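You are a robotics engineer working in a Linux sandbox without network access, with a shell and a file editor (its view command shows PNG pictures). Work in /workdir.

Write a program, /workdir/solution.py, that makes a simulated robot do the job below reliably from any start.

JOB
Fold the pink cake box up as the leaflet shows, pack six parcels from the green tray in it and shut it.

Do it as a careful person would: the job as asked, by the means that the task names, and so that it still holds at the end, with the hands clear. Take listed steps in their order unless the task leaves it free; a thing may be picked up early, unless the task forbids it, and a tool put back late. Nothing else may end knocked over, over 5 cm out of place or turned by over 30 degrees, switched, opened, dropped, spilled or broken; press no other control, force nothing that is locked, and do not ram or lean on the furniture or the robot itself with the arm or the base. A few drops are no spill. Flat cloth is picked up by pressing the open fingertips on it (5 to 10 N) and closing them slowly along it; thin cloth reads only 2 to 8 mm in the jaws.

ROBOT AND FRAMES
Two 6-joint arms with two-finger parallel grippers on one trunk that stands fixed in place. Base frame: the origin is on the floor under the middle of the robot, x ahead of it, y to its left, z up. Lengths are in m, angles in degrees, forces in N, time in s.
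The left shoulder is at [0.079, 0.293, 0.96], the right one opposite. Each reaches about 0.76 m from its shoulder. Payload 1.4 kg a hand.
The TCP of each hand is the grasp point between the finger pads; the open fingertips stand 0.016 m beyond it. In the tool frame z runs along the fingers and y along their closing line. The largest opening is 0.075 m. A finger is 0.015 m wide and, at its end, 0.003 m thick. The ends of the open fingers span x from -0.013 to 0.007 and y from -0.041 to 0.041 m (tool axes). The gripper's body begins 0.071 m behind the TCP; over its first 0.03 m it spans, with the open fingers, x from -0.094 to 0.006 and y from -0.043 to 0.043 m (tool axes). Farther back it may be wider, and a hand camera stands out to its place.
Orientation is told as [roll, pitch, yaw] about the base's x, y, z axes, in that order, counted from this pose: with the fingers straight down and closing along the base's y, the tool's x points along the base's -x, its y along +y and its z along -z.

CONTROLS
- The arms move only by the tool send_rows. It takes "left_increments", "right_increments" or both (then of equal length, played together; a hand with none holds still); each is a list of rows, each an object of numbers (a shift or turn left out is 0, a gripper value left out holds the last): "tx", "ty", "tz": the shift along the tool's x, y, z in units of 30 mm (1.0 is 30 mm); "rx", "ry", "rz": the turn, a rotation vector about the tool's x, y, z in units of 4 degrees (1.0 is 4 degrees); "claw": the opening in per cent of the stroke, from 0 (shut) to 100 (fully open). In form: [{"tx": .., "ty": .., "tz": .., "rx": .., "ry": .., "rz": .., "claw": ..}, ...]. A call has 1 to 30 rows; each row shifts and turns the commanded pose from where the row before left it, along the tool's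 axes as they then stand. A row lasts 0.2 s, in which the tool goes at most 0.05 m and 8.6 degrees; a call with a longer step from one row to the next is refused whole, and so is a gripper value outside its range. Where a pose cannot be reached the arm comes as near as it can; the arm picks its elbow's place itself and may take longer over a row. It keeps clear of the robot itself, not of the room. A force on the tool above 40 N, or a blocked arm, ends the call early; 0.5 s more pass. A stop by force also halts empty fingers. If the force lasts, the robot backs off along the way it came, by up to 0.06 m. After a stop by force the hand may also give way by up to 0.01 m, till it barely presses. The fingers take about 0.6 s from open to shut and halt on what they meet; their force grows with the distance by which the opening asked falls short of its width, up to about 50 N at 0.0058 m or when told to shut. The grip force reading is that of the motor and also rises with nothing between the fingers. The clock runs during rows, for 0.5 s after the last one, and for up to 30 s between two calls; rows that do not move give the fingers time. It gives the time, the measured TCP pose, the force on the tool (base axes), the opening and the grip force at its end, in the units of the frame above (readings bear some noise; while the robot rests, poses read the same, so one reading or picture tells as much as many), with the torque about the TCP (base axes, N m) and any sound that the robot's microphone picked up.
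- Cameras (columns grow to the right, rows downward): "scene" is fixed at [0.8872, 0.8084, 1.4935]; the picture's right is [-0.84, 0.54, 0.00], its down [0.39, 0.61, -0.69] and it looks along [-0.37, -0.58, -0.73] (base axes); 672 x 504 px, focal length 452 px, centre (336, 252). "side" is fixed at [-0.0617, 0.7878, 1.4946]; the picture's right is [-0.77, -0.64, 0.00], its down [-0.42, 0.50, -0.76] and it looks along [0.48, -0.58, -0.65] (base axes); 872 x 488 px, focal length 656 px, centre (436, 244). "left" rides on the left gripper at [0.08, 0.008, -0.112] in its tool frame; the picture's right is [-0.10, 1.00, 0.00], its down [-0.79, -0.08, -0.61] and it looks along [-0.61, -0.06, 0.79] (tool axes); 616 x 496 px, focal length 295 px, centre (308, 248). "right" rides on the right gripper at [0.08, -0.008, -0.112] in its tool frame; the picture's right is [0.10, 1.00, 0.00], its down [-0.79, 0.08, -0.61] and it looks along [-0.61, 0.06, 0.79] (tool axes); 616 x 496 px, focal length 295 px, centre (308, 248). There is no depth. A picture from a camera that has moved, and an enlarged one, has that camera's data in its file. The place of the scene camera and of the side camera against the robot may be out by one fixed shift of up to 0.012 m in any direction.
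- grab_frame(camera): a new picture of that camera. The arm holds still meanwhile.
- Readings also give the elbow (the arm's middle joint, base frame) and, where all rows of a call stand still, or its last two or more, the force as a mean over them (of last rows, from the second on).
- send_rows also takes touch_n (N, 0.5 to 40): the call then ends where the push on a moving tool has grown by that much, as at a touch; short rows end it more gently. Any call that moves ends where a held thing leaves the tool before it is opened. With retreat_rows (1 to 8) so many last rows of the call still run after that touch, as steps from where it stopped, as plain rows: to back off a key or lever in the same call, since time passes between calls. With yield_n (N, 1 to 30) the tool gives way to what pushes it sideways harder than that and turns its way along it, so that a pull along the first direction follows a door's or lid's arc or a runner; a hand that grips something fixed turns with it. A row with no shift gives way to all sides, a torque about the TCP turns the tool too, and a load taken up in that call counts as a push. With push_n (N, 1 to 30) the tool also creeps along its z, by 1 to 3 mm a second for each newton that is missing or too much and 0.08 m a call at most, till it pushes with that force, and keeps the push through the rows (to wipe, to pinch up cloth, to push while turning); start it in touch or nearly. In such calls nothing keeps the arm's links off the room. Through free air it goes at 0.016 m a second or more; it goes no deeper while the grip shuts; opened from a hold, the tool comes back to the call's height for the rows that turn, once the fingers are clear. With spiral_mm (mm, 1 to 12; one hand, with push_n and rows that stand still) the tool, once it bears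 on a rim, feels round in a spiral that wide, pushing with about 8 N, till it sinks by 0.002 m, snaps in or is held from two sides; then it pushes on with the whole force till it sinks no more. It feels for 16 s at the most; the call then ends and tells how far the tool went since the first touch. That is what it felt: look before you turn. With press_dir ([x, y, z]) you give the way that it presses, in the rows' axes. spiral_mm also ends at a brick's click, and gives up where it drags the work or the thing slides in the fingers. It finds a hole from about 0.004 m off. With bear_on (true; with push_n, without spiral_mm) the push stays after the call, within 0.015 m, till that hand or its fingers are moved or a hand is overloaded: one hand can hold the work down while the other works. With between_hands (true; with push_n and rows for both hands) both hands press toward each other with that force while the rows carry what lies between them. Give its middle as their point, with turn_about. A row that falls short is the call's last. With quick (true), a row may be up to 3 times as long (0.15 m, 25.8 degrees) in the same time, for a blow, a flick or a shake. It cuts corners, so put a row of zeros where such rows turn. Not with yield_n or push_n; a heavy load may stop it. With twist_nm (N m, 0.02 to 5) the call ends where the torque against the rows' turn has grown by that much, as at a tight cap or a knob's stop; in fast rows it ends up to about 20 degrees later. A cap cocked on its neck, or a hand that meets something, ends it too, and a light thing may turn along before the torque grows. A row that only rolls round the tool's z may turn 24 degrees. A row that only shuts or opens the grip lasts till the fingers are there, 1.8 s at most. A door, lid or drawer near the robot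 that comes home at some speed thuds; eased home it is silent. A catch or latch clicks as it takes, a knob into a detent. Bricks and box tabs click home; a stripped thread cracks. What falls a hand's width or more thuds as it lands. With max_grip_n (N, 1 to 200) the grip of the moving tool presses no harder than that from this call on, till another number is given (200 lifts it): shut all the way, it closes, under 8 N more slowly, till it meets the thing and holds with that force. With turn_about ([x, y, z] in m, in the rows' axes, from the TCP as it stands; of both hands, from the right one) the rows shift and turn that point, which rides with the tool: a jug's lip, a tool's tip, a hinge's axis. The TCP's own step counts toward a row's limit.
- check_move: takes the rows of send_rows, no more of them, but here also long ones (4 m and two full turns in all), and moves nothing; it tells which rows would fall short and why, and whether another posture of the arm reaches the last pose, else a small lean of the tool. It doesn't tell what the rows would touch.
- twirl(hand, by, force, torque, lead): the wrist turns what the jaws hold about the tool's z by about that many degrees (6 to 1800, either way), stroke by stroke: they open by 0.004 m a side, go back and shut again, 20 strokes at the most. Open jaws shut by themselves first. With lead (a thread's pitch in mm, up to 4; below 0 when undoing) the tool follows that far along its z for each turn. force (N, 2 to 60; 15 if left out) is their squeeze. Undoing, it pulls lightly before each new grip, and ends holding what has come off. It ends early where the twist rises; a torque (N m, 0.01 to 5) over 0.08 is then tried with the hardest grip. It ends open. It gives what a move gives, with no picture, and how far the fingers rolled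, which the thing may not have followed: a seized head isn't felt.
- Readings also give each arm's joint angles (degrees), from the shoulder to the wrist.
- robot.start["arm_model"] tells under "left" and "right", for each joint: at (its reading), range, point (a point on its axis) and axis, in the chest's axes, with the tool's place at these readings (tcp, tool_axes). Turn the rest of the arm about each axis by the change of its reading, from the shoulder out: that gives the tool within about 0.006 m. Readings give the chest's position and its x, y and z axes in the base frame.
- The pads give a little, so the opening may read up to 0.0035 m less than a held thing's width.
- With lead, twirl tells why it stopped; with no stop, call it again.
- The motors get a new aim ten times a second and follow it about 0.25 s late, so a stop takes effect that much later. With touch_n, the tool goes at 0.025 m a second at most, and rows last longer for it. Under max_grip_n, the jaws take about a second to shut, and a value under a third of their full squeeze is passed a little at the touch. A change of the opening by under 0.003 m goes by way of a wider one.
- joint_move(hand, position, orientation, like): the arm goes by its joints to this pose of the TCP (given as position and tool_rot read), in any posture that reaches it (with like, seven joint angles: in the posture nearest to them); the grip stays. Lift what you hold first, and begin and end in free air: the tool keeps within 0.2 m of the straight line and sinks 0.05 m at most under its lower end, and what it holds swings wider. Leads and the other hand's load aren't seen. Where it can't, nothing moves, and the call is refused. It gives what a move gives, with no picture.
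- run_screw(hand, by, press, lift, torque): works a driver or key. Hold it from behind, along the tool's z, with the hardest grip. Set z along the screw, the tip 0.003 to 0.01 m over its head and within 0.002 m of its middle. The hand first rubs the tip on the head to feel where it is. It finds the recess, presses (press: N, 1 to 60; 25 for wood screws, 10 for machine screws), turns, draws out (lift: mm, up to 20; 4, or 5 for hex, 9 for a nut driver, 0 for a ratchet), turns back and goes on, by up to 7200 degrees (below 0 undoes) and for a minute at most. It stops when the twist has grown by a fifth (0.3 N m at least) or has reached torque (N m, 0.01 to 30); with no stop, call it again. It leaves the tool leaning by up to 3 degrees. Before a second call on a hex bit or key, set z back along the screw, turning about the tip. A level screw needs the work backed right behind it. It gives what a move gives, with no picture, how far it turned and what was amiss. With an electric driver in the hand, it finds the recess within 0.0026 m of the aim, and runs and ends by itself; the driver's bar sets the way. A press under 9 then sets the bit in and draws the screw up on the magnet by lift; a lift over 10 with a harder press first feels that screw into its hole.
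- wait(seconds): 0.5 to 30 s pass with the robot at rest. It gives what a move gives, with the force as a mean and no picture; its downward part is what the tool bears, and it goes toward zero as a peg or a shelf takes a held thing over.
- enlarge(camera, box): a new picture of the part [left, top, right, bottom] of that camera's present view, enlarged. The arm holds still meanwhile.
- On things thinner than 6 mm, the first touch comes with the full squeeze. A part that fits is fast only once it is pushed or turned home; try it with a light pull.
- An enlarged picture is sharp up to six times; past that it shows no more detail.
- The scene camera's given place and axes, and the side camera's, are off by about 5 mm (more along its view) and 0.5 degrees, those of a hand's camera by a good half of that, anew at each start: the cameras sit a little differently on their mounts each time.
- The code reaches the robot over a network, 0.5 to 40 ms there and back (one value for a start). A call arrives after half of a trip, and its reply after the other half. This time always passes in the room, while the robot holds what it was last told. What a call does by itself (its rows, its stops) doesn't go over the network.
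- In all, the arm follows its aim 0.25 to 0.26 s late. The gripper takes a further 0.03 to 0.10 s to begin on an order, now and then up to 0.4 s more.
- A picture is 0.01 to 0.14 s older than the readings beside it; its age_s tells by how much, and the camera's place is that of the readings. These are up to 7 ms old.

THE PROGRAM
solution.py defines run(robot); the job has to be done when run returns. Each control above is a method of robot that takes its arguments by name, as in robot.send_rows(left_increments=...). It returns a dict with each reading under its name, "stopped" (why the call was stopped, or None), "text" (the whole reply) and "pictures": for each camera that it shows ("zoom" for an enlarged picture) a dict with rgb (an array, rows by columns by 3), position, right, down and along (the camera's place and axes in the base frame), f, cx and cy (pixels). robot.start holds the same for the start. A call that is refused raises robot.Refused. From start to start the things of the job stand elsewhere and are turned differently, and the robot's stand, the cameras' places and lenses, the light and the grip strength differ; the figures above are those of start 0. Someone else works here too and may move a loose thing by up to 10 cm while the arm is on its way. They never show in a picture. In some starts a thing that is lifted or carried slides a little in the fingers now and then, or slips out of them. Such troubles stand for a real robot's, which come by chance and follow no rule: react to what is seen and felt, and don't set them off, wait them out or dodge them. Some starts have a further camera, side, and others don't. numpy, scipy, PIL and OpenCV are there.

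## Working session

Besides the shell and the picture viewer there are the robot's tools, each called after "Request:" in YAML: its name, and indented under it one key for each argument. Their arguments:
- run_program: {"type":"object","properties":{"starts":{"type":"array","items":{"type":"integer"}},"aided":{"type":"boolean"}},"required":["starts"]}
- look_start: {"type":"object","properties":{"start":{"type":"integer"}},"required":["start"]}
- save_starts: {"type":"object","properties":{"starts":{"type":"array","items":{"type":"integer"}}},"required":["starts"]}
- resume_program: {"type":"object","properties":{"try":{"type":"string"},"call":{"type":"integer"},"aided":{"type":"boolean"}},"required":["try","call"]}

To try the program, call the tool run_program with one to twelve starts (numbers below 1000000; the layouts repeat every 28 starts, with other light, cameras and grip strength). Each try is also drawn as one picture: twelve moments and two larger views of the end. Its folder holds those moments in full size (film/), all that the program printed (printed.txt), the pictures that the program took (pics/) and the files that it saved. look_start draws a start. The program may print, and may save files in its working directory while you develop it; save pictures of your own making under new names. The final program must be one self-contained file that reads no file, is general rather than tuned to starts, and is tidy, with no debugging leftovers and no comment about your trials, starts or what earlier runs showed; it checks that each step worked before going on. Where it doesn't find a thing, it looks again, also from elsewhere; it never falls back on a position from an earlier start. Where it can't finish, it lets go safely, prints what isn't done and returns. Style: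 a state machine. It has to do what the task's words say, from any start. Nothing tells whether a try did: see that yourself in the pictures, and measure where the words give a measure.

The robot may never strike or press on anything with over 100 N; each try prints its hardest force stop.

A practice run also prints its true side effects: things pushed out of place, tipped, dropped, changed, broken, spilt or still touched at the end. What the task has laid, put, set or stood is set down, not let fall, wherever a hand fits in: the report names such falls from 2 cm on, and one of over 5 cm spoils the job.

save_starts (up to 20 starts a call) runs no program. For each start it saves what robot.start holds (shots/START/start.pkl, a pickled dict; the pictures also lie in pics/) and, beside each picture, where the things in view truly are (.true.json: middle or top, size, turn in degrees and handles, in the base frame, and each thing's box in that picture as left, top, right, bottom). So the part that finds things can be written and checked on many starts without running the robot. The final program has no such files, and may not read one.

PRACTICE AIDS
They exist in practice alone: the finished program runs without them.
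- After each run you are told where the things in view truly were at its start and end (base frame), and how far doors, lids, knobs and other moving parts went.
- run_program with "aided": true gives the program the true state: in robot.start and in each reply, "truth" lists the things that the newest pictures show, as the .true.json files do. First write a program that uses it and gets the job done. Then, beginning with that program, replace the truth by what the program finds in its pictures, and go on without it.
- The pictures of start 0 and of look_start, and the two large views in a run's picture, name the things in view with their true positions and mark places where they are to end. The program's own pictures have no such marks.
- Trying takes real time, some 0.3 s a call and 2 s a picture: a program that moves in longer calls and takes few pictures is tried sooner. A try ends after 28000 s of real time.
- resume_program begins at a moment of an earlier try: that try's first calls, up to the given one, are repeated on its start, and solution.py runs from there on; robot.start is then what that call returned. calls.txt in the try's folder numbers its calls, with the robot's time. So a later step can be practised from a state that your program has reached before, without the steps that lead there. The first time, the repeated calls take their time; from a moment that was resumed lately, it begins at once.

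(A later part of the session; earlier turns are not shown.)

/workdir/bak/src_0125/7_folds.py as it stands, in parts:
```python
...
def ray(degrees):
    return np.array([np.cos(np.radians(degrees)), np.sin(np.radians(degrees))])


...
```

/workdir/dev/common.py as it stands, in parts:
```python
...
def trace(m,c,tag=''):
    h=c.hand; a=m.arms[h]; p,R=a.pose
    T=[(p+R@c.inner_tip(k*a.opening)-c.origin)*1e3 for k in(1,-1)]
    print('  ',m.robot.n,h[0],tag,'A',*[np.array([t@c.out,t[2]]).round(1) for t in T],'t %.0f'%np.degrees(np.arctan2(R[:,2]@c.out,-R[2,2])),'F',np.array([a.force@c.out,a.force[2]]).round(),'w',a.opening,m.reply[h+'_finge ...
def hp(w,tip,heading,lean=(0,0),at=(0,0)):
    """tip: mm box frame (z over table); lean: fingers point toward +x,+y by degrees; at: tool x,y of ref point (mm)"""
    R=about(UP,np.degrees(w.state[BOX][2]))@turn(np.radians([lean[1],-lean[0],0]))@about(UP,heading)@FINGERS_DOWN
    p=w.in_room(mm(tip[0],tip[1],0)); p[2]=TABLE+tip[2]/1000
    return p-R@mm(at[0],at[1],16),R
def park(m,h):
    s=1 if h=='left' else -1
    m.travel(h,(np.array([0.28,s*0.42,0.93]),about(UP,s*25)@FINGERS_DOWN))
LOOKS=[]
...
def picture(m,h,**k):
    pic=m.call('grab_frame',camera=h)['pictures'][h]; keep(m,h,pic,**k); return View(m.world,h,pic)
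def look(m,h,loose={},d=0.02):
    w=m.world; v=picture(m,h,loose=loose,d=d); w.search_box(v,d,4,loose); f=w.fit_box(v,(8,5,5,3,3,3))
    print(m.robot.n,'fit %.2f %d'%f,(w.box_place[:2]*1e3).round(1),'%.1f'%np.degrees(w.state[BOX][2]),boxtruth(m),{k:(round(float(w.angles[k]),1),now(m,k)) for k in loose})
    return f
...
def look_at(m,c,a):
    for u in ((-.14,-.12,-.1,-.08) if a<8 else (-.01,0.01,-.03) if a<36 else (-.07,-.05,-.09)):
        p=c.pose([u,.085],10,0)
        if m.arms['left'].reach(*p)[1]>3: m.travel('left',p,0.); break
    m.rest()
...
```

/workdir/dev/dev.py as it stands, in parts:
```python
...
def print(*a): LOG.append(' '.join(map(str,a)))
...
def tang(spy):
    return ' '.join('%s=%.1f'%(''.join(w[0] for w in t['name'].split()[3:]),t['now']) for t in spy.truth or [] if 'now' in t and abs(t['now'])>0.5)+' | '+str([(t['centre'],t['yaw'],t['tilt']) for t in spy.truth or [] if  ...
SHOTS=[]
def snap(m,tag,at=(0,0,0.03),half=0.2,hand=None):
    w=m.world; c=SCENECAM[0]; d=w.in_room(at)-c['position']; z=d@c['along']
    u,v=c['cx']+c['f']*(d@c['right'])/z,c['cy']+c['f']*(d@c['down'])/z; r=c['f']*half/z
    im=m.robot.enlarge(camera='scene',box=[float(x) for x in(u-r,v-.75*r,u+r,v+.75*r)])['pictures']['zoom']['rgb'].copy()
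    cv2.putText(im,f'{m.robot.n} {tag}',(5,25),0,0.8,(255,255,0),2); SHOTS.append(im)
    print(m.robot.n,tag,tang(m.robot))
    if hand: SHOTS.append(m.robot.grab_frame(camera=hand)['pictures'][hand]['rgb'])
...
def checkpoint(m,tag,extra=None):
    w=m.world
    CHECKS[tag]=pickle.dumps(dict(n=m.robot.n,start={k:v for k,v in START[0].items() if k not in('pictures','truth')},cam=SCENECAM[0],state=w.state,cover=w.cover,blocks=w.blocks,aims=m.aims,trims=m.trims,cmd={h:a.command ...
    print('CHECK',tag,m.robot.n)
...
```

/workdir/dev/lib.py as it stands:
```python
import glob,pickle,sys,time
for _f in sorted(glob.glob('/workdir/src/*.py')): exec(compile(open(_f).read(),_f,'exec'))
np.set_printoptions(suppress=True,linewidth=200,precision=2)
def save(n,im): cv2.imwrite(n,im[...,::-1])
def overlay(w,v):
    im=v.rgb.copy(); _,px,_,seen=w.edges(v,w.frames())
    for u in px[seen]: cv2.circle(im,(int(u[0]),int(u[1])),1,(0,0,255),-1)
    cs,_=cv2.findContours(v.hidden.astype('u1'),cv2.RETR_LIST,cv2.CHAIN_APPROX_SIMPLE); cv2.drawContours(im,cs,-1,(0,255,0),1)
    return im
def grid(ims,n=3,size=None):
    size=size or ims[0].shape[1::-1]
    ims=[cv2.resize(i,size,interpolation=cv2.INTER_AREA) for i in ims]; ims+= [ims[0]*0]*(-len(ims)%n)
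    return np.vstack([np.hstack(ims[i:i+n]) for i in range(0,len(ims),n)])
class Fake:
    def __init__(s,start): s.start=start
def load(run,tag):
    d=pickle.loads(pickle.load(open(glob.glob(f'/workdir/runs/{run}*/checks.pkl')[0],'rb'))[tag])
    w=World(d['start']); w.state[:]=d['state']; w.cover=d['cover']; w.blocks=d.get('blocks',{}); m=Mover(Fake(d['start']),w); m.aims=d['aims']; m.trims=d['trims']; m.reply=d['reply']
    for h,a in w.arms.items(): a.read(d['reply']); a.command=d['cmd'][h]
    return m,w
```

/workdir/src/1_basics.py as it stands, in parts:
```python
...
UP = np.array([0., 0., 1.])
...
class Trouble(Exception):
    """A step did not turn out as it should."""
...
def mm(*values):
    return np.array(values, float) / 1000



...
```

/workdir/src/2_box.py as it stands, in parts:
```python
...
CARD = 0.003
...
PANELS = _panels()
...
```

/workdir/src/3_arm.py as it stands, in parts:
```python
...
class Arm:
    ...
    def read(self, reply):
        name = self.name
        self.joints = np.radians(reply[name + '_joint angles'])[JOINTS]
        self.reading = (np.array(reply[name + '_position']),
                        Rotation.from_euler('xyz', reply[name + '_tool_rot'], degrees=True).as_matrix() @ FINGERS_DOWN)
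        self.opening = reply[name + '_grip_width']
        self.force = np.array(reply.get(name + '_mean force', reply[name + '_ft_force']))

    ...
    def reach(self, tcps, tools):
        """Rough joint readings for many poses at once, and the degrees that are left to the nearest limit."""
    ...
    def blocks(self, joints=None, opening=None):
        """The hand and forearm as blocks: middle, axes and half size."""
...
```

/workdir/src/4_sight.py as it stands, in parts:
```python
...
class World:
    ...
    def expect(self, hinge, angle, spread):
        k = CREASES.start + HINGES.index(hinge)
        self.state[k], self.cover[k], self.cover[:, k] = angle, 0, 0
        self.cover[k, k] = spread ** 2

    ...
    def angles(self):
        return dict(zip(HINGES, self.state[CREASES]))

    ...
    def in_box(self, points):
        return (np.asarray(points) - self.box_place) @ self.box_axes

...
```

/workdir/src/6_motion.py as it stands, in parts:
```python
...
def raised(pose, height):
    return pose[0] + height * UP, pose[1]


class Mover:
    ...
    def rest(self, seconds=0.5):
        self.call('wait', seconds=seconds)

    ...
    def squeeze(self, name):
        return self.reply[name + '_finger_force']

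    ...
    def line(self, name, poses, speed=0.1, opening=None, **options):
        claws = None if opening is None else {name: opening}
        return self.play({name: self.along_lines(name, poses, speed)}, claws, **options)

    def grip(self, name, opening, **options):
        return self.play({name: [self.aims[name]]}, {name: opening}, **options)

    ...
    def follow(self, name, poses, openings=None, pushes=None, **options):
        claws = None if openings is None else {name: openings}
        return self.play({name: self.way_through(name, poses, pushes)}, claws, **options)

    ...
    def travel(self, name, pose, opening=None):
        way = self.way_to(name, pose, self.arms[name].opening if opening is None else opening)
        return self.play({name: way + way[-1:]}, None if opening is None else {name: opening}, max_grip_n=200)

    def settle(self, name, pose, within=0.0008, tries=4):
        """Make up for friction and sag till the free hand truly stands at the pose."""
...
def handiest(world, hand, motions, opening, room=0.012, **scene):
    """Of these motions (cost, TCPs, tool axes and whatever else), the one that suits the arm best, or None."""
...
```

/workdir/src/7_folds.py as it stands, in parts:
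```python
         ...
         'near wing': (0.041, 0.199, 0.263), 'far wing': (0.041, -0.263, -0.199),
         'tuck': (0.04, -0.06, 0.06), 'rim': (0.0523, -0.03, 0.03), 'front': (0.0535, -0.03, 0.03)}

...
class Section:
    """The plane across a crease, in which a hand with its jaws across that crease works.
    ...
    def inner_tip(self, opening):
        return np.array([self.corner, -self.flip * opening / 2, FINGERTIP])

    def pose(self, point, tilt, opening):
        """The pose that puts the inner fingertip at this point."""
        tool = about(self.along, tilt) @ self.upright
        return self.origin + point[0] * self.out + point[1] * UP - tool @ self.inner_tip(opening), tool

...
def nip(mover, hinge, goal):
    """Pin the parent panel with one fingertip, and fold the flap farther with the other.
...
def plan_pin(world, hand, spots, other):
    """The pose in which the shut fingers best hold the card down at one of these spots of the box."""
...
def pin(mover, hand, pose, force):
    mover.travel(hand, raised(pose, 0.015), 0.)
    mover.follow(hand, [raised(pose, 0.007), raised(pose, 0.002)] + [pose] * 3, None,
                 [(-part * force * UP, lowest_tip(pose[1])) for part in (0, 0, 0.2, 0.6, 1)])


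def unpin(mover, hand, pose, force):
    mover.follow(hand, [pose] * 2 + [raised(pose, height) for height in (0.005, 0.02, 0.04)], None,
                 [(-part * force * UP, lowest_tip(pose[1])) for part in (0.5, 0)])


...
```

```bash
cd /workdir; ./p
```

```text
/workdir/runs/038_start18
196 fit 0.68 216 [395.3 154.7] 2.7 [([0.403, 0.154], 2.0)] {}
nip rim s 15 p 12 f -1 inset 17 t 36
   199 l touch A [-16.4   1.4] [56.8 -2.4] t -3 F [-4. 16.] w 0.0733 0.1 = 0.2 0.6 -1.0 0.2
   200 l shut A [-14.8  -1.2] [51.8 -4. ] t -2 F [ 1. 26.] w 0.0667 7.8 = 0.4 0.4 -0.1 0.4
   201 l 36/63 A [-14.6  -2.4] [30.5 30.5] t 36 F [ 4. 20.] w 0.0558 5.8 = 13.5 37.6 -0.1 13.5
205 fit 0.63 293 [398.4 153.2] 2.9 [([0.404, 0.153], 2.0)] {'rim': (14.0, None)}
3.1680546429003287 ls=84.0 lbe=85.3 lfe=85.2 rs=85.0 rbe=84.3 rfe=80.5 | [([0.404, 0.153, 0.722], 2.0, 0)]
206 rim ls=84.0 lbe=85.3 lfe=85.2 rs=85.0 rbe=84.3 rfe=80.5 | [([0.404, 0.153, 0.722], 2.0, 0)]
CHECK rim0 206
nip rim s 15 p 12 f -1 inset 18 t 52
   210 l touch A [-18.5   0.5] [55.1  0.1] t -0 F [-0. 12.] w 0.0736 0.0 = 2.2 13.7 -0.1 2.2
   211 l shut A [-20.9  -0.8] [48.1 -1.8] t -1 F [ 0. 23.] w 0.069 6.5 = 2.2 14.3 -0.1 2.2
   212 l 26/65 A [-20.6  -2. ] [33.3 23. ] t 25 F [-0. 26.] w 0.0594 8.0 = 13.9 40.2 -0.2 13.9
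   213 l 52/57 A [-18.9  -2.5] [12.4 35. ] t 50 F [ 5. 18.] w 0.0488 0.0 = 10.5 76.4 -0.1 10.5
   214 l held A [-17.9  -1.5] [13.  36.7] t 51 F [ 5. 15.] w 0.0492 0.1 = 3.5 35.9 -0.1 3.5
218 fit 0.57 151 [399.3 158.3] 2.5 [([0.404, 0.157], 2.0)] {'rim': (15.9, 3.5)}
-4.466069515905841 iw=35.9 wt=3.5 lfe=85.1 rfe=80.4 ls=84.0 rs=85.0 lbe=85.1 | [([0.404, 0.157, 0.722], 2.0, 0)]
219 rim iw=35.9 wt=3.5 lfe=85.1 rfe=80.4 ls=84.0 rs=85.0 lbe=85.1 | [([0.404, 0.157, 0.722], 2.0, 0)]
CHECK rim1 219
nip rim s 15 p 12 f -1 inset 19 t 52
   222 l touch A [-18.4   0.5] [55.2  0.2] t -0 F [ 2. 16.] w 0.0736 0.0 = 3.5 35.9 -0.1 3.5
   223 l shut A [-18.6  -0.8] [35.1 -2.4] t -2 F [-1. 25.] w 0.0538 2.5 = 4.1 43.6 -0.1 4.1
   224 l 26/50 A [-22.6  -2.7] [15.7 14.8] t 24 F [-1. 27.] w 0.0422 0.1 = 13.6 75.9 -0.1 13.6
   225 l 52/41 A [-21.3  -2.5] [-0.3 23. ] t 50 F [-1. 23.] w 0.033 0.0 = 12.1 106.7 -0.1 12.1
   226 l held A [-20.4  -1.9] [ 0.1 23.5] t 51 F [-1. 23.] w 0.0327 0.0 = 12.1 106.9 -0.1 12.1
230 fit 0.69 144 [399.5 155.2] 2.9 [([0.404, 0.154], 3.0)] {'rim': (61.9, 3.6)}
-3.5701095775376186 iw=59.4 lfe=85.0 wt=3.6 rfe=80.4 ls=84.0 rs=85.0 lbe=85.1 | [([0.404, 0.154, 0.722], 3.0, 0)]
231 rim iw=59.4 lfe=85.0 wt=3.6 rfe=80.4 ls=84.0 rs=85.0 lbe=85.1 | [([0.404, 0.154, 0.722], 3.0, 0)]
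CHECK rim2 231
```

```bash
cd /workdir
sed -i "s/'rim': (0.0523, -0.03, 0.03),/'rim': (0.0523, -0.03, 0.03), 'inner': (0.0457, -0.03, 0.03),/" src/7_folds.py
sed -i "s/if c.hinge in('rim','front')/if c.hinge in('rim','front','inner')/" dev/common.py
cat > dev/e13.py <<'E'
def experiment(m,extra):
    w=m.world
    w.expect('rim',3.6,1); w.expect('inner',59,2)
    c=nip(m,'inner',165); look_at(m,c,50)
    look(m,'left',{'inner':(40,120)}); SHOTS.append(LOOKS[-1]['pic']['rgb']); print(w.angles['rim'],tang(m.robot)); snap(m,'rim',(0,-.12,.03),.13)
    checkpoint(m,'rim3')
E
./b e13 038_start18 rim2
```

```text
resume call 231
```

Request:
resume_program:
  try: "038_start18"
  call: 231
  aided: true

```text
start 18: the program ran to its end; ended at 499 s after 13 calls; force stops 0; side effects: none; picture: runs/039_start18/film.png
truly, at the start (base frame, m): pink cake box middle [0.433, 0.112, 0.721], turned 5.0 degrees; parcel middle [0.474, -0.32, 0.733], turned 89.0 degrees; pink cake box inside top [0.433, 0.114, 0.723], turned 5.0 degrees; parcel middle [0.481, -0.227, 0.733], turned 82.0 degrees; parcel middle [0.396, -0.315, 0.733], turned 84.0 degrees; parcel middle [0.403, -0.221, 0.733], turned 91.0 degrees; parcel middle [0.318, -0.309, 0.733], turned 88.0 degrees; parcel middle [0.325, -0.215, 0.733], turned 83.0 degrees; pink cake box left front ear middle [0.324, -0.01, 0.721], turned to -0.0 degrees (shut 90.0, open 0.0); pink cake box left side middle [0.315, 0.102, 0.721], turned to 0.0 degrees (shut 90.0, open 0.0); pink cake box front wall middle [0.443, 0.001, 0.721], turned to -0.0 degrees (shut 90.0, open 0.0); pink cake box wall top middle [0.445, -0.026, 0.721], turned to -0.0 degrees (shut 90.0, open 0.0); pink cake box inner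 wall middle [0.448, -0.054, 0.721], turned to -0.0 degrees (shut 90.0, open 0.0); pink cake box left back ear middle [0.305, 0.212, 0.721], turned to 0.0 degrees (shut 90.0, open 0.0); green tray middle [0.399, -0.268, 0.726], turned 86.0 degrees; pink cake box back wall middle [0.424, 0.223, 0.721], turned to -0.0 degrees (shut 90.0, open 0.0)
truly, at the end (base frame, m): pink cake box middle [0.406, 0.152, 0.722], turned 3.0 degrees; parcel middle [0.474, -0.32, 0.733], turned 89.0 degrees; pink cake box inside top [0.405, 0.153, 0.723], turned 3.0 degrees; parcel middle [0.481, -0.227, 0.733], turned 82.0 degrees; parcel middle [0.396, -0.315, 0.733], turned 84.0 degrees; parcel middle [0.403, -0.221, 0.733], turned 91.0 degrees; parcel middle [0.318, -0.309, 0.733], turned 88.0 degrees; parcel middle [0.325, -0.215, 0.733], turned 83.0 degrees; pink cake box left front ear middle [0.342, 0.063, 0.749], turned to 85.0 degrees (shut 90.0, open 0.0); pink cake box inner wall middle [0.413, 0.012, 0.746], turned to 91.3 degrees (shut 90.0, open 0.0); pink cake box front wall middle [0.411, 0.04, 0.721], turned to 0.0 degrees (shut 90.0, open 0.0); pink cake box right front ear middle [0.478, 0.067, 0.748], turned to 80.7 degrees (shut 90.0, open 0.0); pink cake box wall top middle [0.412, 0.013, 0.722], turned to 3.9 degrees (shut 90.0, open 0.0); pink cake box left side middle [0.309, 0.147, 0.746], turned to 83.9 degrees (shut 90.0, open 0.0); pink cake box right side middle [0.502, 0.156, 0.746], turned to 84.9 degrees (shut 90.0, open 0.0); pink cake box left back ear middle [0.332, 0.234, 0.749], turned to 85.0 degrees (shut 90.0, open 0.0)
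truly, parts that move: pink cake box left front ear turns from 90 (shut) to 0 (open) degrees: -0 at the start, -0 to 85.3 on the way, 85 at the end; pink cake box left side turns from 90 (shut) to 0 (open) degrees: 0 at the start, 0 to 84.1 on the way, 83.9 at the end; pink cake box front wall turns from 90 (shut) to 0 (open) degrees: -0 at the start, -1 to 0.3 on the way, 0 at the end; pink cake box wall top turns from 90 (shut) to 0 (open) degrees: -0 at the start, -0 to 14.8 on the way, 3.9 at the end; pink cake box inner wall turns from 90 (shut) to 0 (open) degrees: -0 at the start, -0 to 154.8 on the way, 91.3 at the end; pink cake box left back ear turns from 90 (shut) to 0 (open) degrees: 0 at the start, 0 to 85.6 on the way, 85 at the end; pink cake box back wall turns from 90 (shut) to 0 (open) degrees: -0 at the start, -0 to 0.2 on the way, -0 at the end; pink cake box right front ear turns from 90 (shut) to 0 (open) degrees: 80.7 at the start, 80.3 to 81.9 on the way, 80.7 at the end
```

```bash
cd /workdir; ./p
```

```text
/workdir/runs/039_start18
nip inner s 15 p 12 f -1 inset 41 t 38
   235 l touch A [-41.5   1.2] [32.1  0.9] t -0 F [ 2. 15.] w 0.0736 0.1 = 59.4 59.4 -0.0 3.6
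   236 l shut A [-43.6   0. ] [7.6 0.3] t 0 F [ 5. 21.] w 0.0512 0.1 = 71.6 71.6 0.0 5.5
   237 l 17/38 A [-45.7  -2.4] [-12.    6.8] t 15 F [ 0. 27.] w 0.035 6.1 = 112.4 112.4 0.3 14.8
   238 l 38/13 A [-43.   -2.1] [-34.9   4.1] t 37 F [-1. 23.] w 0.0102 20.4 = 154.8 154.8 0.1 12.6
   239 l held A [-42.5  -1.7] [-34.5   4.6] t 37 F [-2. 23.] w 0.0102 20.3 = 154.8 154.8 0.1 12.6
243 fit 0.61 206 [400.8 152. ] 3.2 [([0.406, 0.152], 3.0)] {'inner': (89.5, 91.3)}
3.5905127139317594 lfe=85.0 iw=91.3 rfe=80.7 wt=3.9 ls=83.9 rs=84.9 lbe=85.0 | [([0.406, 0.152, 0.722], 3.0, 0)]
244 rim lfe=85.0 iw=91.3 rfe=80.7 wt=3.9 ls=83.9 rs=84.9 lbe=85.0 | [([0.406, 0.152, 0.722], 3.0, 0)]
CHECK rim3 244
```

```bash
cd /workdir
sed -i "s/, 'rim': (0.0523, -0.03, 0.03), 'inner': (0.0457, -0.03, 0.03), 'front': (0.0535, -0.03, 0.03)}/}/" src/7_folds.py
cat >> src/7_folds.py <<'E'


# ---------------------------------------------------------------- the front wall
CREASE_MOMENT = 0.19


def lifting_steps():
    """The outer finger bears on the edge of the inner wall and carries the whole front up.

    Each step is the inner fingertip's place, the tilt, the opening, the force, and the share of the outer finger.
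    """
    def step(tip, tilt, force):
        return tip - 0.05 * ray(tilt), tilt, 0.05, np.array(force, float), 1.

    edge, table = 0.1014, -CARD / 2 + 0.0005
    steps = [step(np.array([edge + 0.005, table + height]), -12, (0, -press))
             for height, press in ((0.012, 0), (0.006, 0), (0.002, 0), (0, 1), (0, 3), (0, 3))]
    steps += [step(np.array([edge, table]), -12, (-push, -2.5)) for push in (1.5, 4, 6, 6)]
    for angle in np.r_[1, 3, 6, 10, 15:91:6]:
        tip = (edge - 0.001) * ray(angle) + np.interp(angle, [40, 90], [-0.003, -0.014]) * ray(90)
        force = 2 * ray(angle + 90) - np.interp(angle, [10, 50, 80], [6, 3, 0]) * ray(angle)
        steps.append(step(tip, np.interp(angle, [0, 50], [-12, -24]), force))
    return steps + steps[-1:] * 8


def rolling_steps():
    """The inner finger pushes the front up and rolls the inner wall over, while the outer one backs the wall."""
    arm, top, rim = 0.031, np.array([0, 0.0491]), 0.0066
    steps = [(np.array([out, up]), -32, 0., np.zeros(2), 0.) for out, up in ((0.04, 0.095), (0.075, 0.085), (0.1, 0.06))]
    for angle in range(36, 90, 9):
        steps.append(((top[1] + rim + arm) * ray(angle) + 0.0045 * ray(angle - 90), -32, 0., 2 * ray(angle + 90), 0.))
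    for angle in range(90, 180, 10):
        tip = top + (rim + arm) * ray(angle) + np.interp(angle, [90, 180], [0.0045, 0.0015]) * ray(angle - 90)
        tilt = np.interp(angle, [90, 180], [-32, -24])
        steps.append((tip, tilt, max(0.004 - tip[0], 0) / ray(tilt)[0], CREASE_MOMENT / (rim + arm) * ray(angle + 90), 0.))
    for angle in range(180, 271, 6):
        tip = top + [-rim, 0] + arm * ray(angle) + CARD / 2 * ray(angle - 90)
        tilt = np.interp(angle, [180, 270], [-24, -3])
        steps.append((tip, tilt, (CARD / 2 - tip[0]) / ray(tilt)[0], np.array([-3, CREASE_MOMENT / arm * ray(angle)[0]]), 0.))
    return steps


def section_way(section, steps):
    """The poses, openings and pushes of these steps."""
    return ([section.pose(tip, tilt, opening) for tip, tilt, opening, _, _ in steps], [step[2] for step in steps],
            [(force[0] * section.out + force[1] * UP, section.inner_tip(opening * (1 - 2 * share)))
             for _, _, opening, force, share in steps])


def plan_front(world):
    motions, steps = [], lifting_steps()[::5] + rolling_steps()[::4] + rolling_steps()[-1:]
    for offset, pitch, flip in product((0, -0.02, 0.02), (0, 12, -12, 24, -24), (1, -1)):
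        section = Section(world, 'front', 'right', offset, pitch, flip)
        tcps, tools = map(np.array, zip(*section_way(section, steps)[0]))
        motions.append((0.4 * abs(pitch) + 200 * abs(offset), tcps + 0.004 * UP, tools, section))
    motion = handiest(world, 'right', motions, 0.02, 0, ignore=PANELS, other=[])
    if motion is None:
        return None
    arm = world.arms['right']
    swept = [block for joints, step in zip(arm.reach(*motion[1:3])[0], steps) for block in arm.blocks(joints, step[2])]
    anchor = plan_pin(world, 'left', [mm(x, 30, 0) for x in (0, -30, 30)], swept)
    return anchor and (motion[3], anchor)


def fold_front(mover):
    world = mover.world
    plan = plan_front(world)
    if plan is None:
        raise Trouble('the front wall is out of reach')
    section, anchor = plan
    print(section.offset, section.pitch, section.flip, world.in_box(anchor[0]).round(3), anchor[1][:, 2].round(2))
    pin(mover, 'left', anchor, 25)
    poses, openings, pushes = section_way(section, lifting_steps())
    mover.travel('right', poses[0], openings[0])
    mover.settle('right', poses[0], 0.0012, 2)
    for part in (slice(0, 6), slice(6, 10), slice(10, 15), slice(15, 20), slice(20, None)):
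        mover.follow('right', poses[part], None, pushes[part]); trace(mover, section, 'lift')
    poses, openings, pushes = section_way(section, rolling_steps())
    mover.line('right', poses[:3], 0.12, 0.); trace(mover, section, 'back')
    for part in (slice(3, 9), slice(9, 13), slice(13, 18), slice(18, 23), slice(23, 28), slice(28, None)):
        mover.follow('right', poses[part], openings[part], pushes[part]); trace(mover, section, 'roll')
    mover.grip('right', 0.002); trace(mover, section, 'squeeze')
    mover.follow('right', poses[-1:] * 3 + [raised(poses[-1], height) for height in (0.01, 0.03, 0.05, 0.07)], 0.024); trace(mover, section, 'off')
    unpin(mover, 'left', anchor, 25)
E
cat > dev/e14.py <<'E'
def experiment(m,extra):
    w=m.world
    m.travel('left',hp(w,(0,-60,100),-90),0.); m.rest(); look(m,'left')
    try: fold_front(m)
    finally: snap(m,'front',(0,-.08,.03),.13)
    park(m,'right'); m.travel('left',hp(w,(0,0,90),-90),0.); m.rest(); SHOTS.append(picture(m,'left').rgb); print(tang(m.robot))
    checkpoint(m,'front')
E
./b e14 037_start18 ears; cat > /tmp/t6.py <<'E'
exec(open('/workdir/dev/lib.py').read())
m,w=load('037','ears'); t=time.time(); p=plan_front(w); print(p,time.time()-t,len(lifting_steps()),len(rolling_steps()))
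E
python3 /tmp/t6.py
```

```text
resume call 193
(<__main__.Section object at 0x7fac08042a30>, (array([0.36, 0.19, 0.74]), array([[-0.83, -0.45,  0.34],
       [-0.52,  0.84, -0.15],
       [-0.22, -0.3 , -0.93]]))) 0.31256532669067383 35 34
```

Request:
resume_program:
  try: "037_start18"
  call: 193
  aided: true

```text
start 18: the program ran to its end; ended at 470 s after 27 calls; force stops 0; side effects: none; picture: runs/040_start18/film.png
truly, at the start (base frame, m): pink cake box middle [0.433, 0.112, 0.721], turned 5.0 degrees; parcel middle [0.474, -0.32, 0.733], turned 89.0 degrees; pink cake box inside top [0.433, 0.114, 0.723], turned 5.0 degrees; parcel middle [0.481, -0.227, 0.733], turned 82.0 degrees; parcel middle [0.396, -0.315, 0.733], turned 84.0 degrees; parcel middle [0.403, -0.221, 0.733], turned 91.0 degrees; parcel middle [0.318, -0.309, 0.733], turned 88.0 degrees; parcel middle [0.325, -0.215, 0.733], turned 83.0 degrees; pink cake box left front ear middle [0.324, -0.01, 0.721], turned to -0.0 degrees (shut 90.0, open 0.0); pink cake box left side middle [0.315, 0.102, 0.721], turned to 0.0 degrees (shut 90.0, open 0.0); pink cake box front wall middle [0.443, 0.001, 0.721], turned to -0.0 degrees (shut 90.0, open 0.0); pink cake box wall top middle [0.445, -0.026, 0.721], turned to -0.0 degrees (shut 90.0, open 0.0); pink cake box inner wall middle [0.448, -0.054, 0.721], turned to -0.0 degrees (shut 90.0, open 0.0); pink cake box left back ear middle [0.305, 0.212, 0.721], turned to 0.0 degrees (shut 90.0, open 0.0); green tray middle [0.399, -0.268, 0.726], turned 86.0 degrees; pink cake box back wall middle [0.424, 0.223, 0.721], turned to -0.0 degrees (shut 90.0, open 0.0)
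truly, at the end (base frame, m): pink cake box middle [0.408, 0.162, 0.721], turned 2.0 degrees; parcel middle [0.474, -0.32, 0.733], turned 89.0 degrees; pink cake box inside top [0.408, 0.164, 0.723], turned 2.0 degrees; parcel middle [0.481, -0.227, 0.733], turned 82.0 degrees; parcel middle [0.396, -0.315, 0.733], turned 84.0 degrees; parcel middle [0.403, -0.221, 0.733], turned 91.0 degrees; parcel middle [0.318, -0.309, 0.733], turned 88.0 degrees; parcel middle [0.325, -0.215, 0.733], turned 83.0 degrees; pink cake box wall top middle [0.412, 0.057, 0.771], turned to 1.3 degrees (shut 90.0, open 0.0); pink cake box inner wall middle [0.413, 0.045, 0.795], turned to -9.4 degrees (shut 90.0, open 0.0); pink cake box front wall middle [0.412, 0.067, 0.745], turned to 69.1 degrees (shut 90.0, open 0.0); pink cake box left front ear middle [0.333, 0.078, 0.756], turned to 93.6 degrees (shut 90.0, open 0.0); pink cake box right front ear middle [0.489, 0.084, 0.756], turned to 93.3 degrees (shut 90.0, open 0.0); pink cake box left side middle [0.303, 0.158, 0.744], turned to 65.1 degrees (shut 90.0, open 0.0); pink cake box right side middle [0.513, 0.167, 0.744], turned to 65.7 degrees (shut 90.0, open 0.0); pink cake box left back ear middle [0.325, 0.245, 0.755], turned to 85.3 degrees (shut 90.0, open 0.0)
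truly, parts that move: pink cake box left front ear turns from 90 (shut) to 0 (open) degrees: -0 at the start, -0 to 159.8 on the way, 93.6 at the end; pink cake box left side turns from 90 (shut) to 0 (open) degrees: 0 at the start, 0 to 84.1 on the way, 65.1 at the end; pink cake box front wall turns from 90 (shut) to 0 (open) degrees: -0 at the start, -1 to 126.9 on the way, 69.1 at the end; pink cake box wall top turns from 90 (shut) to 0 (open) degrees: -0 at the start, -13.1 to 9.6 on the way, 1.3 at the end; pink cake box inner wall turns from 90 (shut) to 0 (open) degrees: -0 at the start, -34.9 to 8.4 on the way, -9.4 at the end; pink cake box left back ear turns from 90 (shut) to 0 (open) degrees: 0 at the start, 0 to 85.6 on the way, 85.3 at the end; pink cake box back wall turns from 90 (shut) to 0 (open) degrees: -0 at the start, -0 to 0.9 on the way, 0.1 at the end; pink cake box right front ear turns from 90 (shut) to 0 (open) degrees: 80.7 at the start, 80.7 to 160.8 on the way, 93.3 at the end
```

```bash
cd /workdir; ./p
```

```text
/workdir/runs/040_start18
196 fit 0.68 216 [396.8 155. ] 2.4 [([0.403, 0.154], 2.0)] {}
0.02 0 -1 [-0.03  0.03  0.02] [ 0.34 -0.15 -0.93]
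   201 r lift A [58.7  8.3] [107.9  -1.6] t -11 F [1. 6.] w 0.0502 0.1 = 0.2 0.6 0.2 0.2
   202 r lift A [48.  10.5] [97.5 -0.7] t -13 F [6. 2.] w 0.0508 1.5 = 0.2 0.6 0.2 0.2
   203 r lift A [46.2 33.3] [95.2 20. ] t -15 F [ 2. -1.] w 0.0508 2.7 = 7.4 3.8 7.4 4.5
   204 r lift A [27.7 79.8] [75.  61.2] t -21 F [ 4. -1.] w 0.0508 1.6 = 29.6 8.4 29.6 9.6
   205 r lift A [-44.1 109.5] [ 1.8 88.4] t -25 F [5. 2.] w 0.0505 0.3 = 81.0 6.5 81.0 7.5
   206 r back A [83.  66.9] [84.6 65.7] t -35 F [-8.  0.] w 0.002 51.4 = 37.8 7.7 37.8 5.9
   207 r roll A [22.6 88.7] [24.3 87.6] t -31 F [11.  9.] w 0.002 52.1 = 92.1 -18.2 92.1 -13.1
   208 r roll A [-19.1  85.5] [ 0.6 74. ] t -30 F [7. 2.] w 0.0228 1.3 = 91.6 2.4 91.6 8.0
   209 r roll A [-41.6  70.9] [-1.8 50.8] t -27 F [ 4. 20.] w 0.0446 0.1 = 99.3 -2.1 99.3 3.0
   210 r roll A [-48.   60.3] [-12.1  45.3] t -23 F [ 8. 28.] w 0.0389 0.1 = 109.8 -2.1 109.8 9.2
   211 r roll A [-48.   51.8] [-18.8  42.5] t -18 F [ 2. 28.] w 0.0307 0.0 = 119.1 -9.0 119.1 0.6
   212 r roll A [-34.2  42.8] [-24.1  41.1] t -10 F [ 4. 27.] w 0.0102 2.1 = 125.8 -25.2 125.8 -9.4
   213 r squeeze A [-26.8  40.5] [-24.3  40. ] t -9 F [ 1. 25.] w 0.0026 23.7 = 126.9 -34.9 126.9 -11.7
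   214 r off A [-15.6  82.7] [ 8.1 81.5] t -3 F [ 0. -3.] w 0.0238 0.0 = 90.8 -8.6 90.8 1.9
216 front iw=-8.7 wt=1.8 fw=84.9 lbe=85.4 lfe=93.8 ls=65.1 rfe=93.4 | [([0.406, 0.155, 0.722], 2.0, 0)]
wt=1.3 iw=-9.4 fw=69.1 lfe=93.6 rfe=93.3 ls=65.1 rs=65.7 lbe=85.3 | [([0.408, 0.162, 0.721], 2.0, 0)]
CHECK front 220
```

```bash
cd /workdir; python3 - <<'E'
p='src/7_folds.py'; s=open(p).read()
s=s.replace("    return steps + steps[-1:] * 8\n","""    back = ((0.02, 0.088), (0.045, 0.08), (0.07, 0.075), (0.085, 0.085), (0.09, 0.1))
    return steps + steps[-1:] * 8 + [step(np.array(tip), -28, (0, 0)) for tip in back]
""")
s=s.replace("((0.04, 0.095), (0.075, 0.085), (0.1, 0.06))","((0.08, 0.105), (0.1, 0.085), (0.1, 0.06))")
s=s.replace("""    for part in (slice(0, 6), slice(6, 10), slice(10, 15), slice(15, 20), slice(20, None)):""","""    for part in (slice(0, 10), slice(10, 35), slice(35, None)):""")
open(p,'w').write(s)
E
./b e14 037_start18 ears
```

```text
resume call 193
```

Request:
resume_program:
  try: "037_start18"
  call: 193
  aided: true

```text
start 18: the program ran to its end; ended at 469 s after 25 calls; force stops 0; side effects: none; picture: runs/041_start18/film.png
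truly, at the start (base frame, m): pink cake box middle [0.433, 0.112, 0.721], turned 5.0 degrees; parcel middle [0.474, -0.32, 0.733], turned 89.0 degrees; pink cake box inside top [0.433, 0.114, 0.723], turned 5.0 degrees; parcel middle [0.481, -0.227, 0.733], turned 82.0 degrees; parcel middle [0.396, -0.315, 0.733], turned 84.0 degrees; parcel middle [0.403, -0.221, 0.733], turned 91.0 degrees; parcel middle [0.318, -0.309, 0.733], turned 88.0 degrees; parcel middle [0.325, -0.215, 0.733], turned 83.0 degrees; pink cake box left front ear middle [0.324, -0.01, 0.721], turned to -0.0 degrees (shut 90.0, open 0.0); pink cake box left side middle [0.315, 0.102, 0.721], turned to 0.0 degrees (shut 90.0, open 0.0); pink cake box front wall middle [0.443, 0.001, 0.721], turned to -0.0 degrees (shut 90.0, open 0.0); pink cake box wall top middle [0.445, -0.026, 0.721], turned to -0.0 degrees (shut 90.0, open 0.0); pink cake box inner wall middle [0.448, -0.054, 0.721], turned to -0.0 degrees (shut 90.0, open 0.0); pink cake box left back ear middle [0.305, 0.212, 0.721], turned to 0.0 degrees (shut 90.0, open 0.0); green tray middle [0.399, -0.268, 0.726], turned 86.0 degrees; pink cake box back wall middle [0.424, 0.223, 0.721], turned to -0.0 degrees (shut 90.0, open 0.0)
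truly, at the end (base frame, m): pink cake box middle [0.405, 0.158, 0.721], turned 2.0 degrees; parcel middle [0.474, -0.32, 0.733], turned 89.0 degrees; pink cake box inside top [0.405, 0.159, 0.723], turned 2.0 degrees; parcel middle [0.481, -0.227, 0.733], turned 82.0 degrees; parcel middle [0.396, -0.315, 0.733], turned 84.0 degrees; parcel middle [0.403, -0.221, 0.733], turned 91.0 degrees; parcel middle [0.318, -0.309, 0.733], turned 88.0 degrees; parcel middle [0.325, -0.215, 0.733], turned 83.0 degrees; pink cake box inner wall middle [0.409, 0.062, 0.797], turned to 2.6 degrees (shut 90.0, open 0.0); pink cake box wall top middle [0.409, 0.054, 0.771], turned to 34.5 degrees (shut 90.0, open 0.0); pink cake box front wall middle [0.409, 0.062, 0.745], turned to 68.8 degrees (shut 90.0, open 0.0); pink cake box right front ear middle [0.485, 0.08, 0.755], turned to 93.9 degrees (shut 90.0, open 0.0); pink cake box left front ear middle [0.331, 0.073, 0.756], turned to 94.2 degrees (shut 90.0, open 0.0); pink cake box right side middle [0.509, 0.162, 0.744], turned to 67.0 degrees (shut 90.0, open 0.0); pink cake box left side middle [0.3, 0.153, 0.744], turned to 66.4 degrees (shut 90.0, open 0.0); pink cake box left back ear middle [0.322, 0.24, 0.755], turned to 85.4 degrees (shut 90.0, open 0.0)
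truly, parts that move: pink cake box left front ear turns from 90 (shut) to 0 (open) degrees: -0 at the start, -0 to 161.1 on the way, 94.2 at the end; pink cake box left side turns from 90 (shut) to 0 (open) degrees: 0 at the start, 0 to 84.1 on the way, 66.4 at the end; pink cake box front wall turns from 90 (shut) to 0 (open) degrees: -0 at the start, -1 to 123.6 on the way, 68.8 at the end; pink cake box wall top turns from 90 (shut) to 0 (open) degrees: -0 at the start, -0 to 47 on the way, 34.5 at the end; pink cake box inner wall turns from 90 (shut) to 0 (open) degrees: -0 at the start, -0 to 14.8 on the way, 2.6 at the end; pink cake box left back ear turns from 90 (shut) to 0 (open) degrees: 0 at the start, 0 to 85.6 on the way, 85.4 at the end; pink cake box back wall turns from 90 (shut) to 0 (open) degrees: -0 at the start, -0 to 0.2 on the way, 0 at the end; pink cake box right front ear turns from 90 (shut) to 0 (open) degrees: 80.7 at the start, 80.7 to 161.2 on the way, 93.9 at the end
```

```bash
cd /workdir; ./p
```

```text
/workdir/runs/041_start18
196 fit 0.68 216 [396.8 155. ] 2.4 [([0.403, 0.154], 2.0)] {}
0.02 0 -1 [-0.03  0.03  0.02] [ 0.34 -0.15 -0.93]
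   201 r lift A [47.6 10.2] [97.1 -1. ] t -13 F [6. 3.] w 0.0508 1.4 = 0.0 0.6 0.0 0.2
   202 r lift A [-42.3 108.8] [ 3.7 87.9] t -24 F [5. 2.] w 0.0505 0.4 = 80.0 6.5 80.0 7.5
   203 r lift A [ 45.2 118.5] [89.9 95.1] t -28 F [-1. -1.] w 0.0505 0.1 = 39.8 1.4 39.8 1.4
   204 r back A [101.2  60.3] [101.2  60.3] t -31 F [-0.  2.] w 0.0 39.5 = 39.8 1.4 39.8 1.4
   205 r roll A [15.2 86.6] [15.2 86.6] t -33 F [2. 0.] w 0.0 39.2 = 77.6 2.7 77.6 3.6
   206 r roll A [-24.8  89.9] [-5.5 77.7] t -32 F [5. 5.] w 0.0228 0.9 = 91.5 13.2 91.5 15.8
   207 r roll A [-44.2  68.8] [-4.3 47.7] t -28 F [ 5. 14.] w 0.0452 0.8 = 91.8 14.8 91.8 47.0
   208 r roll A [-51.8  60.2] [-16.7  44.3] t -24 F [ 7. 25.] w 0.0386 0.0 = 104.9 7.5 104.9 44.5
   209 r roll A [-50.   49.6] [-23.3  40.8] t -18 F [ 4. 24.] w 0.0281 0.0 = 114.4 6.7 114.4 41.9
   210 r roll A [-40.3  41.7] [-30.6  39.7] t -12 F [ 2. 22.] w 0.0099 3.3 = 121.7 5.1 121.7 44.6
   211 r squeeze A [-36.6  39.9] [-33.4  39.3] t -11 F [ 1. 21.] w 0.0033 7.3 = 123.6 3.1 123.6 44.0
   212 r off A [-19.8  82.5] [ 4.3 81.1] t -3 F [ 0. -0.] w 0.0241 0.0 = 87.2 2.8 87.2 36.3
214 front iw=2.8 wt=36.2 fw=85.6 lbe=85.5 lfe=94.3 ls=66.4 rfe=94.0 | [([0.404, 0.154, 0.721], 2.0, 0)]
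iw=2.6 wt=34.5 fw=68.8 rfe=93.9 lfe=94.2 rs=67.0 ls=66.4 lbe=85.4 | [([0.405, 0.158, 0.721], 2.0, 0)]
CHECK front 218
```

```bash
cd /workdir; python3 - <<'E'
p='src/7_folds.py'; s=open(p).read()
a=s.index("    for angle in range(90, 180, 10):"); b=s.index("    return steps\n\n\ndef section_way")
s=s[:a]+'''    for angle in range(90, 271, 6):
        pivot, radius = (top, rim + arm) if angle < 180 else (top - [rim, 0], arm)
        tip = pivot + radius * ray(angle) + np.interp(angle, [90, 180], [0.0045, CARD / 2]) * ray(angle - 90)
        tilt = np.interp(angle, [90, 180, 270], [-30, -24, -3])
        backing = np.interp(angle, [90, 120, 168, 192], [0.006, 0.02, 0.02, CARD / 2])
        force = np.array([np.interp(angle, [90, 150, 180, 200], [-2.5, -1, 0, -2]), CREASE_MOMENT / radius * ray(angle)[0]])
        steps.append((tip, tilt, (backing - tip[0]) / ray(tilt)[0], force, 0.))
'''+s[b:]
s=s.replace("(slice(3, 9), slice(9, 13), slice(13, 18), slice(18, 23), slice(23, 28), slice(28, None))","(slice(3, 15), slice(15, 20), slice(20, 24), slice(24, 28), slice(28, 32), slice(32, 36), slice(36, None))")
open(p,'w').write(s)
E
./b e14 037_start18 ears
```

```text
resume call 193
```

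Request:
resume_program:
  try: "037_start18"
  call: 193
  aided: true

```text
start 18: the program ran to its end; ended at 472 s after 27 calls; force stops 0; side effects: none; picture: runs/042_start18/film.png
truly, at the start (base frame, m): pink cake box middle [0.433, 0.112, 0.721], turned 5.0 degrees; parcel middle [0.474, -0.32, 0.733], turned 89.0 degrees; pink cake box inside top [0.433, 0.114, 0.723], turned 5.0 degrees; parcel middle [0.481, -0.227, 0.733], turned 82.0 degrees; parcel middle [0.396, -0.315, 0.733], turned 84.0 degrees; parcel middle [0.403, -0.221, 0.733], turned 91.0 degrees; parcel middle [0.318, -0.309, 0.733], turned 88.0 degrees; parcel middle [0.325, -0.215, 0.733], turned 83.0 degrees; pink cake box left front ear middle [0.324, -0.01, 0.721], turned to -0.0 degrees (shut 90.0, open 0.0); pink cake box left side middle [0.315, 0.102, 0.721], turned to 0.0 degrees (shut 90.0, open 0.0); pink cake box front wall middle [0.443, 0.001, 0.721], turned to -0.0 degrees (shut 90.0, open 0.0); pink cake box wall top middle [0.445, -0.026, 0.721], turned to -0.0 degrees (shut 90.0, open 0.0); pink cake box inner wall middle [0.448, -0.054, 0.721], turned to -0.0 degrees (shut 90.0, open 0.0); pink cake box left back ear middle [0.305, 0.212, 0.721], turned to 0.0 degrees (shut 90.0, open 0.0); green tray middle [0.399, -0.268, 0.726], turned 86.0 degrees; pink cake box back wall middle [0.424, 0.223, 0.721], turned to -0.0 degrees (shut 90.0, open 0.0)
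truly, at the end (base frame, m): pink cake box middle [0.404, 0.154, 0.721], turned 2.0 degrees; parcel middle [0.474, -0.32, 0.733], turned 89.0 degrees; pink cake box inside top [0.404, 0.155, 0.723], turned 2.0 degrees; parcel middle [0.481, -0.227, 0.733], turned 82.0 degrees; parcel middle [0.396, -0.315, 0.733], turned 84.0 degrees; parcel middle [0.403, -0.221, 0.733], turned 91.0 degrees; parcel middle [0.318, -0.309, 0.733], turned 88.0 degrees; parcel middle [0.325, -0.215, 0.733], turned 83.0 degrees; pink cake box right side middle [0.5, 0.158, 0.746], turned to 85.0 degrees (shut 90.0, open 0.0); pink cake box left side middle [0.307, 0.15, 0.746], turned to 84.0 degrees (shut 90.0, open 0.0); pink cake box right front ear middle [0.475, 0.069, 0.748], turned to 80.6 degrees (shut 90.0, open 0.0); pink cake box left front ear middle [0.339, 0.065, 0.749], turned to 85.3 degrees (shut 90.0, open 0.0); pink cake box right back ear middle [0.47, 0.242, 0.748], turned to 84.5 degrees (shut 90.0, open 0.0); pink cake box left back ear middle [0.331, 0.236, 0.749], turned to 85.5 degrees (shut 90.0, open 0.0); pink cake box front wall middle [0.408, 0.043, 0.722], turned to 0.2 degrees (shut 90.0, open 0.0); pink cake box back wall middle [0.399, 0.265, 0.722], turned to 0.1 degrees (shut 90.0, open 0.0)
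truly, parts that move: pink cake box left front ear turns from 90 (shut) to 0 (open) degrees: -0 at the start, -0 to 85.3 on the way, 85.3 at the end; pink cake box left side turns from 90 (shut) to 0 (open) degrees: 0 at the start, 0 to 84.1 on the way, 84 at the end; pink cake box front wall turns from 90 (shut) to 0 (open) degrees: -0 at the start, -1 to 0.2 on the way, 0.2 at the end; pink cake box wall top turns from 90 (shut) to 0 (open) degrees: -0 at the start, -0 to 0.2 on the way, 0.2 at the end; pink cake box inner wall turns from 90 (shut) to 0 (open) degrees: -0 at the start, -0 to 0.6 on the way, 0.3 at the end; pink cake box left back ear turns from 90 (shut) to 0 (open) degrees: 0 at the start, 0 to 85.6 on the way, 85.5 at the end; pink cake box back wall turns from 90 (shut) to 0 (open) degrees: -0 at the start, -0 to 0.2 on the way, 0.1 at the end; pink cake box right front ear turns from 90 (shut) to 0 (open) degrees: 80.7 at the start, 80.6 to 80.7 on the way, 80.6 at the end
```

```bash
cd /workdir; ./p
```

```text
/workdir/runs/042_start18
196 fit 0.68 216 [396.8 155. ] 2.4 [([0.403, 0.154], 2.0)] {}
0.02 0 -1 [-0.03  0.03  0.02] [ 0.34 -0.15 -0.93]
   202 r lift A [47.7 10.6] [97.2 -0.6] t -13 F [5. 2.] w 0.0508 1.5 = 0.1 0.6 0.1 0.2
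   203 r lift A [-49.7 112.3] [-4.4 90. ] t -26 F [3. 0.] w 0.0505 0.0 = 0.2 None 0.2 None
   204 r lift A [ 43.1 120.7] [87.9 97.3] t -27 F [-1. -1.] w 0.0505 0.0 = None 0.3 None 0.2
   205 r back A [99.5 61.4] [99.5 61.4] t -31 F [-1.  1.] w 0.0 40.1 = 0.2 0.3 0.2 0.2
   206 r roll A [-20.   85.1] [15.6 65.6] t -29 F [3. 1.] w 0.0406 0.2 = 0.2 None 0.2 0.2
   207 r roll A [-29.8  66.1] [21.6 41.9] t -25 F [3. 0.] w 0.0568 0.1 = 0.2 0.3 0.2 0.2
   208 r roll A [-33.1  48.7] [20.1 26.1] t -23 F [3. 1.] w 0.0578 0.0 = 0.2 0.3 0.2 0.2
   209 r roll A [-37.4  36.7] [ 0.9 23.2] t -20 F [3. 2.] w 0.0406 0.0 = 0.2 0.3 0.2 0.2
   210 r roll A [-35.5  27.8] [-3.3 19.3] t -15 F [0. 1.] w 0.0333 0.1 = 0.2 0.3 0.2 0.2
   211 r roll A [-29.8  22.7] [-7.8 18.6] t -11 F [3. 1.] w 0.0224 0.1 = 0.2 0.3 0.2 0.2
   212 r roll A [-20.4  20.7] [-10.2  19.6] t -6 F [4. 0.] w 0.0102 0.0 = 0.2 0.3 0.2 0.2
   213 r squeeze A [-14.8  20.1] [-12.2  19.9] t -5 F [5. 1.] w 0.0026 0.1 = 0.2 0.3 0.2 0.2
   214 r off A [-19.2  85.1] [ 4.2 83.5] t -4 F [ 0. -2.] w 0.0234 0.1 = 0.2 None 0.2 0.2
216 front lbe=85.5 ls=84.0 lfe=85.3 rbe=84.5 rfe=80.6 | [([0.404, 0.154, 0.721], 2.0, 0)]
rs=85.0 ls=84.0 rfe=80.6 lfe=85.3 rbe=84.5 lbe=85.5 | [([0.404, 0.154, 0.721], 2.0, 0)]
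CHECK front 220
```

```bash
cd /workdir; python3 - <<'E'
p='src/7_folds.py'; s=open(p).read()
a=s.index("    edge, table = 0.1014"); b=s.index("    back = ((0.02, 0.088)")
s=s[:a]+'''    edge, table = 0.1014, -CARD / 2
    steps = [step(np.array([edge + 0.005, table + height]), -7, (0, -press))
             for height, press in ((0.012, 0), (0.006, 0), (0.002, 0), (0, 2), (0, 6), (0, 6))]
    steps += [step(np.array([edge, table]), -7, (-push, -press)) for push, press in ((2, 6), (5, 6), (7, 6), (7, 6), (6.5, 3))]
    for angle in np.r_[0, 1.5, 3.5, 6, 10, 15:91:6]:
        tip = (edge - 0.001) * ray(angle) + np.interp(angle, [40, 90], [-0.002, -0.014]) * ray(90)
        force = min(angle / 5, 2) * ray(angle + 90) - np.interp(angle, [10, 50, 80], [6, 3, 0]) * ray(angle)
        steps.append(step(tip, np.interp(angle, [0, 50], [-7, -24]), force))
'''+s[b:]
s=s.replace("(slice(0, 10), slice(10, 35), slice(35, None))","(slice(0, 6), slice(6, 10), slice(10, 17), slice(17, 37), slice(37, None))")
open(p,'w').write(s)
E
./b e14 037_start18 ears
```

```text
resume call 193
```

Request:
resume_program:
  try: "037_start18"
  call: 193
  aided: true

```text
start 18: the program ran to its end; ended at 474 s after 29 calls; force stops 0; side effects: none; picture: runs/043_start18/film.png
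truly, at the start (base frame, m): pink cake box middle [0.433, 0.112, 0.721], turned 5.0 degrees; parcel middle [0.474, -0.32, 0.733], turned 89.0 degrees; pink cake box inside top [0.433, 0.114, 0.723], turned 5.0 degrees; parcel middle [0.481, -0.227, 0.733], turned 82.0 degrees; parcel middle [0.396, -0.315, 0.733], turned 84.0 degrees; parcel middle [0.403, -0.221, 0.733], turned 91.0 degrees; parcel middle [0.318, -0.309, 0.733], turned 88.0 degrees; parcel middle [0.325, -0.215, 0.733], turned 83.0 degrees; pink cake box left front ear middle [0.324, -0.01, 0.721], turned to -0.0 degrees (shut 90.0, open 0.0); pink cake box left side middle [0.315, 0.102, 0.721], turned to 0.0 degrees (shut 90.0, open 0.0); pink cake box front wall middle [0.443, 0.001, 0.721], turned to -0.0 degrees (shut 90.0, open 0.0); pink cake box wall top middle [0.445, -0.026, 0.721], turned to -0.0 degrees (shut 90.0, open 0.0); pink cake box inner wall middle [0.448, -0.054, 0.721], turned to -0.0 degrees (shut 90.0, open 0.0); pink cake box left back ear middle [0.305, 0.212, 0.721], turned to 0.0 degrees (shut 90.0, open 0.0); green tray middle [0.399, -0.268, 0.726], turned 86.0 degrees; pink cake box back wall middle [0.424, 0.223, 0.721], turned to -0.0 degrees (shut 90.0, open 0.0)
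truly, at the end (base frame, m): pink cake box middle [0.406, 0.15, 0.722], turned 3.0 degrees; parcel middle [0.474, -0.32, 0.733], turned 89.0 degrees; pink cake box inside top [0.406, 0.151, 0.723], turned 3.0 degrees; parcel middle [0.481, -0.227, 0.733], turned 82.0 degrees; parcel middle [0.396, -0.315, 0.733], turned 84.0 degrees; parcel middle [0.403, -0.221, 0.733], turned 91.0 degrees; parcel middle [0.318, -0.309, 0.733], turned 88.0 degrees; parcel middle [0.325, -0.215, 0.733], turned 83.0 degrees; pink cake box inner wall middle [0.411, 0.052, 0.783], turned to 31.2 degrees (shut 90.0, open 0.0); pink cake box right side middle [0.503, 0.155, 0.746], turned to 84.9 degrees (shut 90.0, open 0.0); pink cake box right front ear middle [0.478, 0.067, 0.748], turned to 83.3 degrees (shut 90.0, open 0.0); pink cake box wall top middle [0.412, 0.034, 0.763], turned to 53.7 degrees (shut 90.0, open 0.0); pink cake box front wall middle [0.411, 0.048, 0.741], turned to 51.2 degrees (shut 90.0, open 0.0); pink cake box right back ear middle [0.471, 0.239, 0.748], turned to 84.3 degrees (shut 90.0, open 0.0); pink cake box left front ear middle [0.343, 0.061, 0.749], turned to 85.6 degrees (shut 90.0, open 0.0); pink cake box left side middle [0.309, 0.145, 0.746], turned to 84.1 degrees (shut 90.0, open 0.0)
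truly, parts that move: pink cake box left front ear turns from 90 (shut) to 0 (open) degrees: -0 at the start, -0 to 102.2 on the way, 85.6 at the end; pink cake box left side turns from 90 (shut) to 0 (open) degrees: 0 at the start, 0 to 90.1 on the way, 84.1 at the end; pink cake box front wall turns from 90 (shut) to 0 (open) degrees: -0 at the start, -1 to 91.7 on the way, 51.2 at the end; pink cake box wall top turns from 90 (shut) to 0 (open) degrees: -0 at the start, -0 to 97.5 on the way, 53.7 at the end; pink cake box inner wall turns from 90 (shut) to 0 (open) degrees: -0 at the start, -0 to 61.7 on the way, 31.2 at the end; pink cake box left back ear turns from 90 (shut) to 0 (open) degrees: 0 at the start, 0 to 85.6 on the way, 85.3 at the end; pink cake box back wall turns from 90 (shut) to 0 (open) degrees: -0 at the start, -0 to 0.2 on the way, -0 at the end; pink cake box right front ear turns from 90 (shut) to 0 (open) degrees: 80.7 at the start, 80.7 to 98.6 on the way, 83.3 at the end
```

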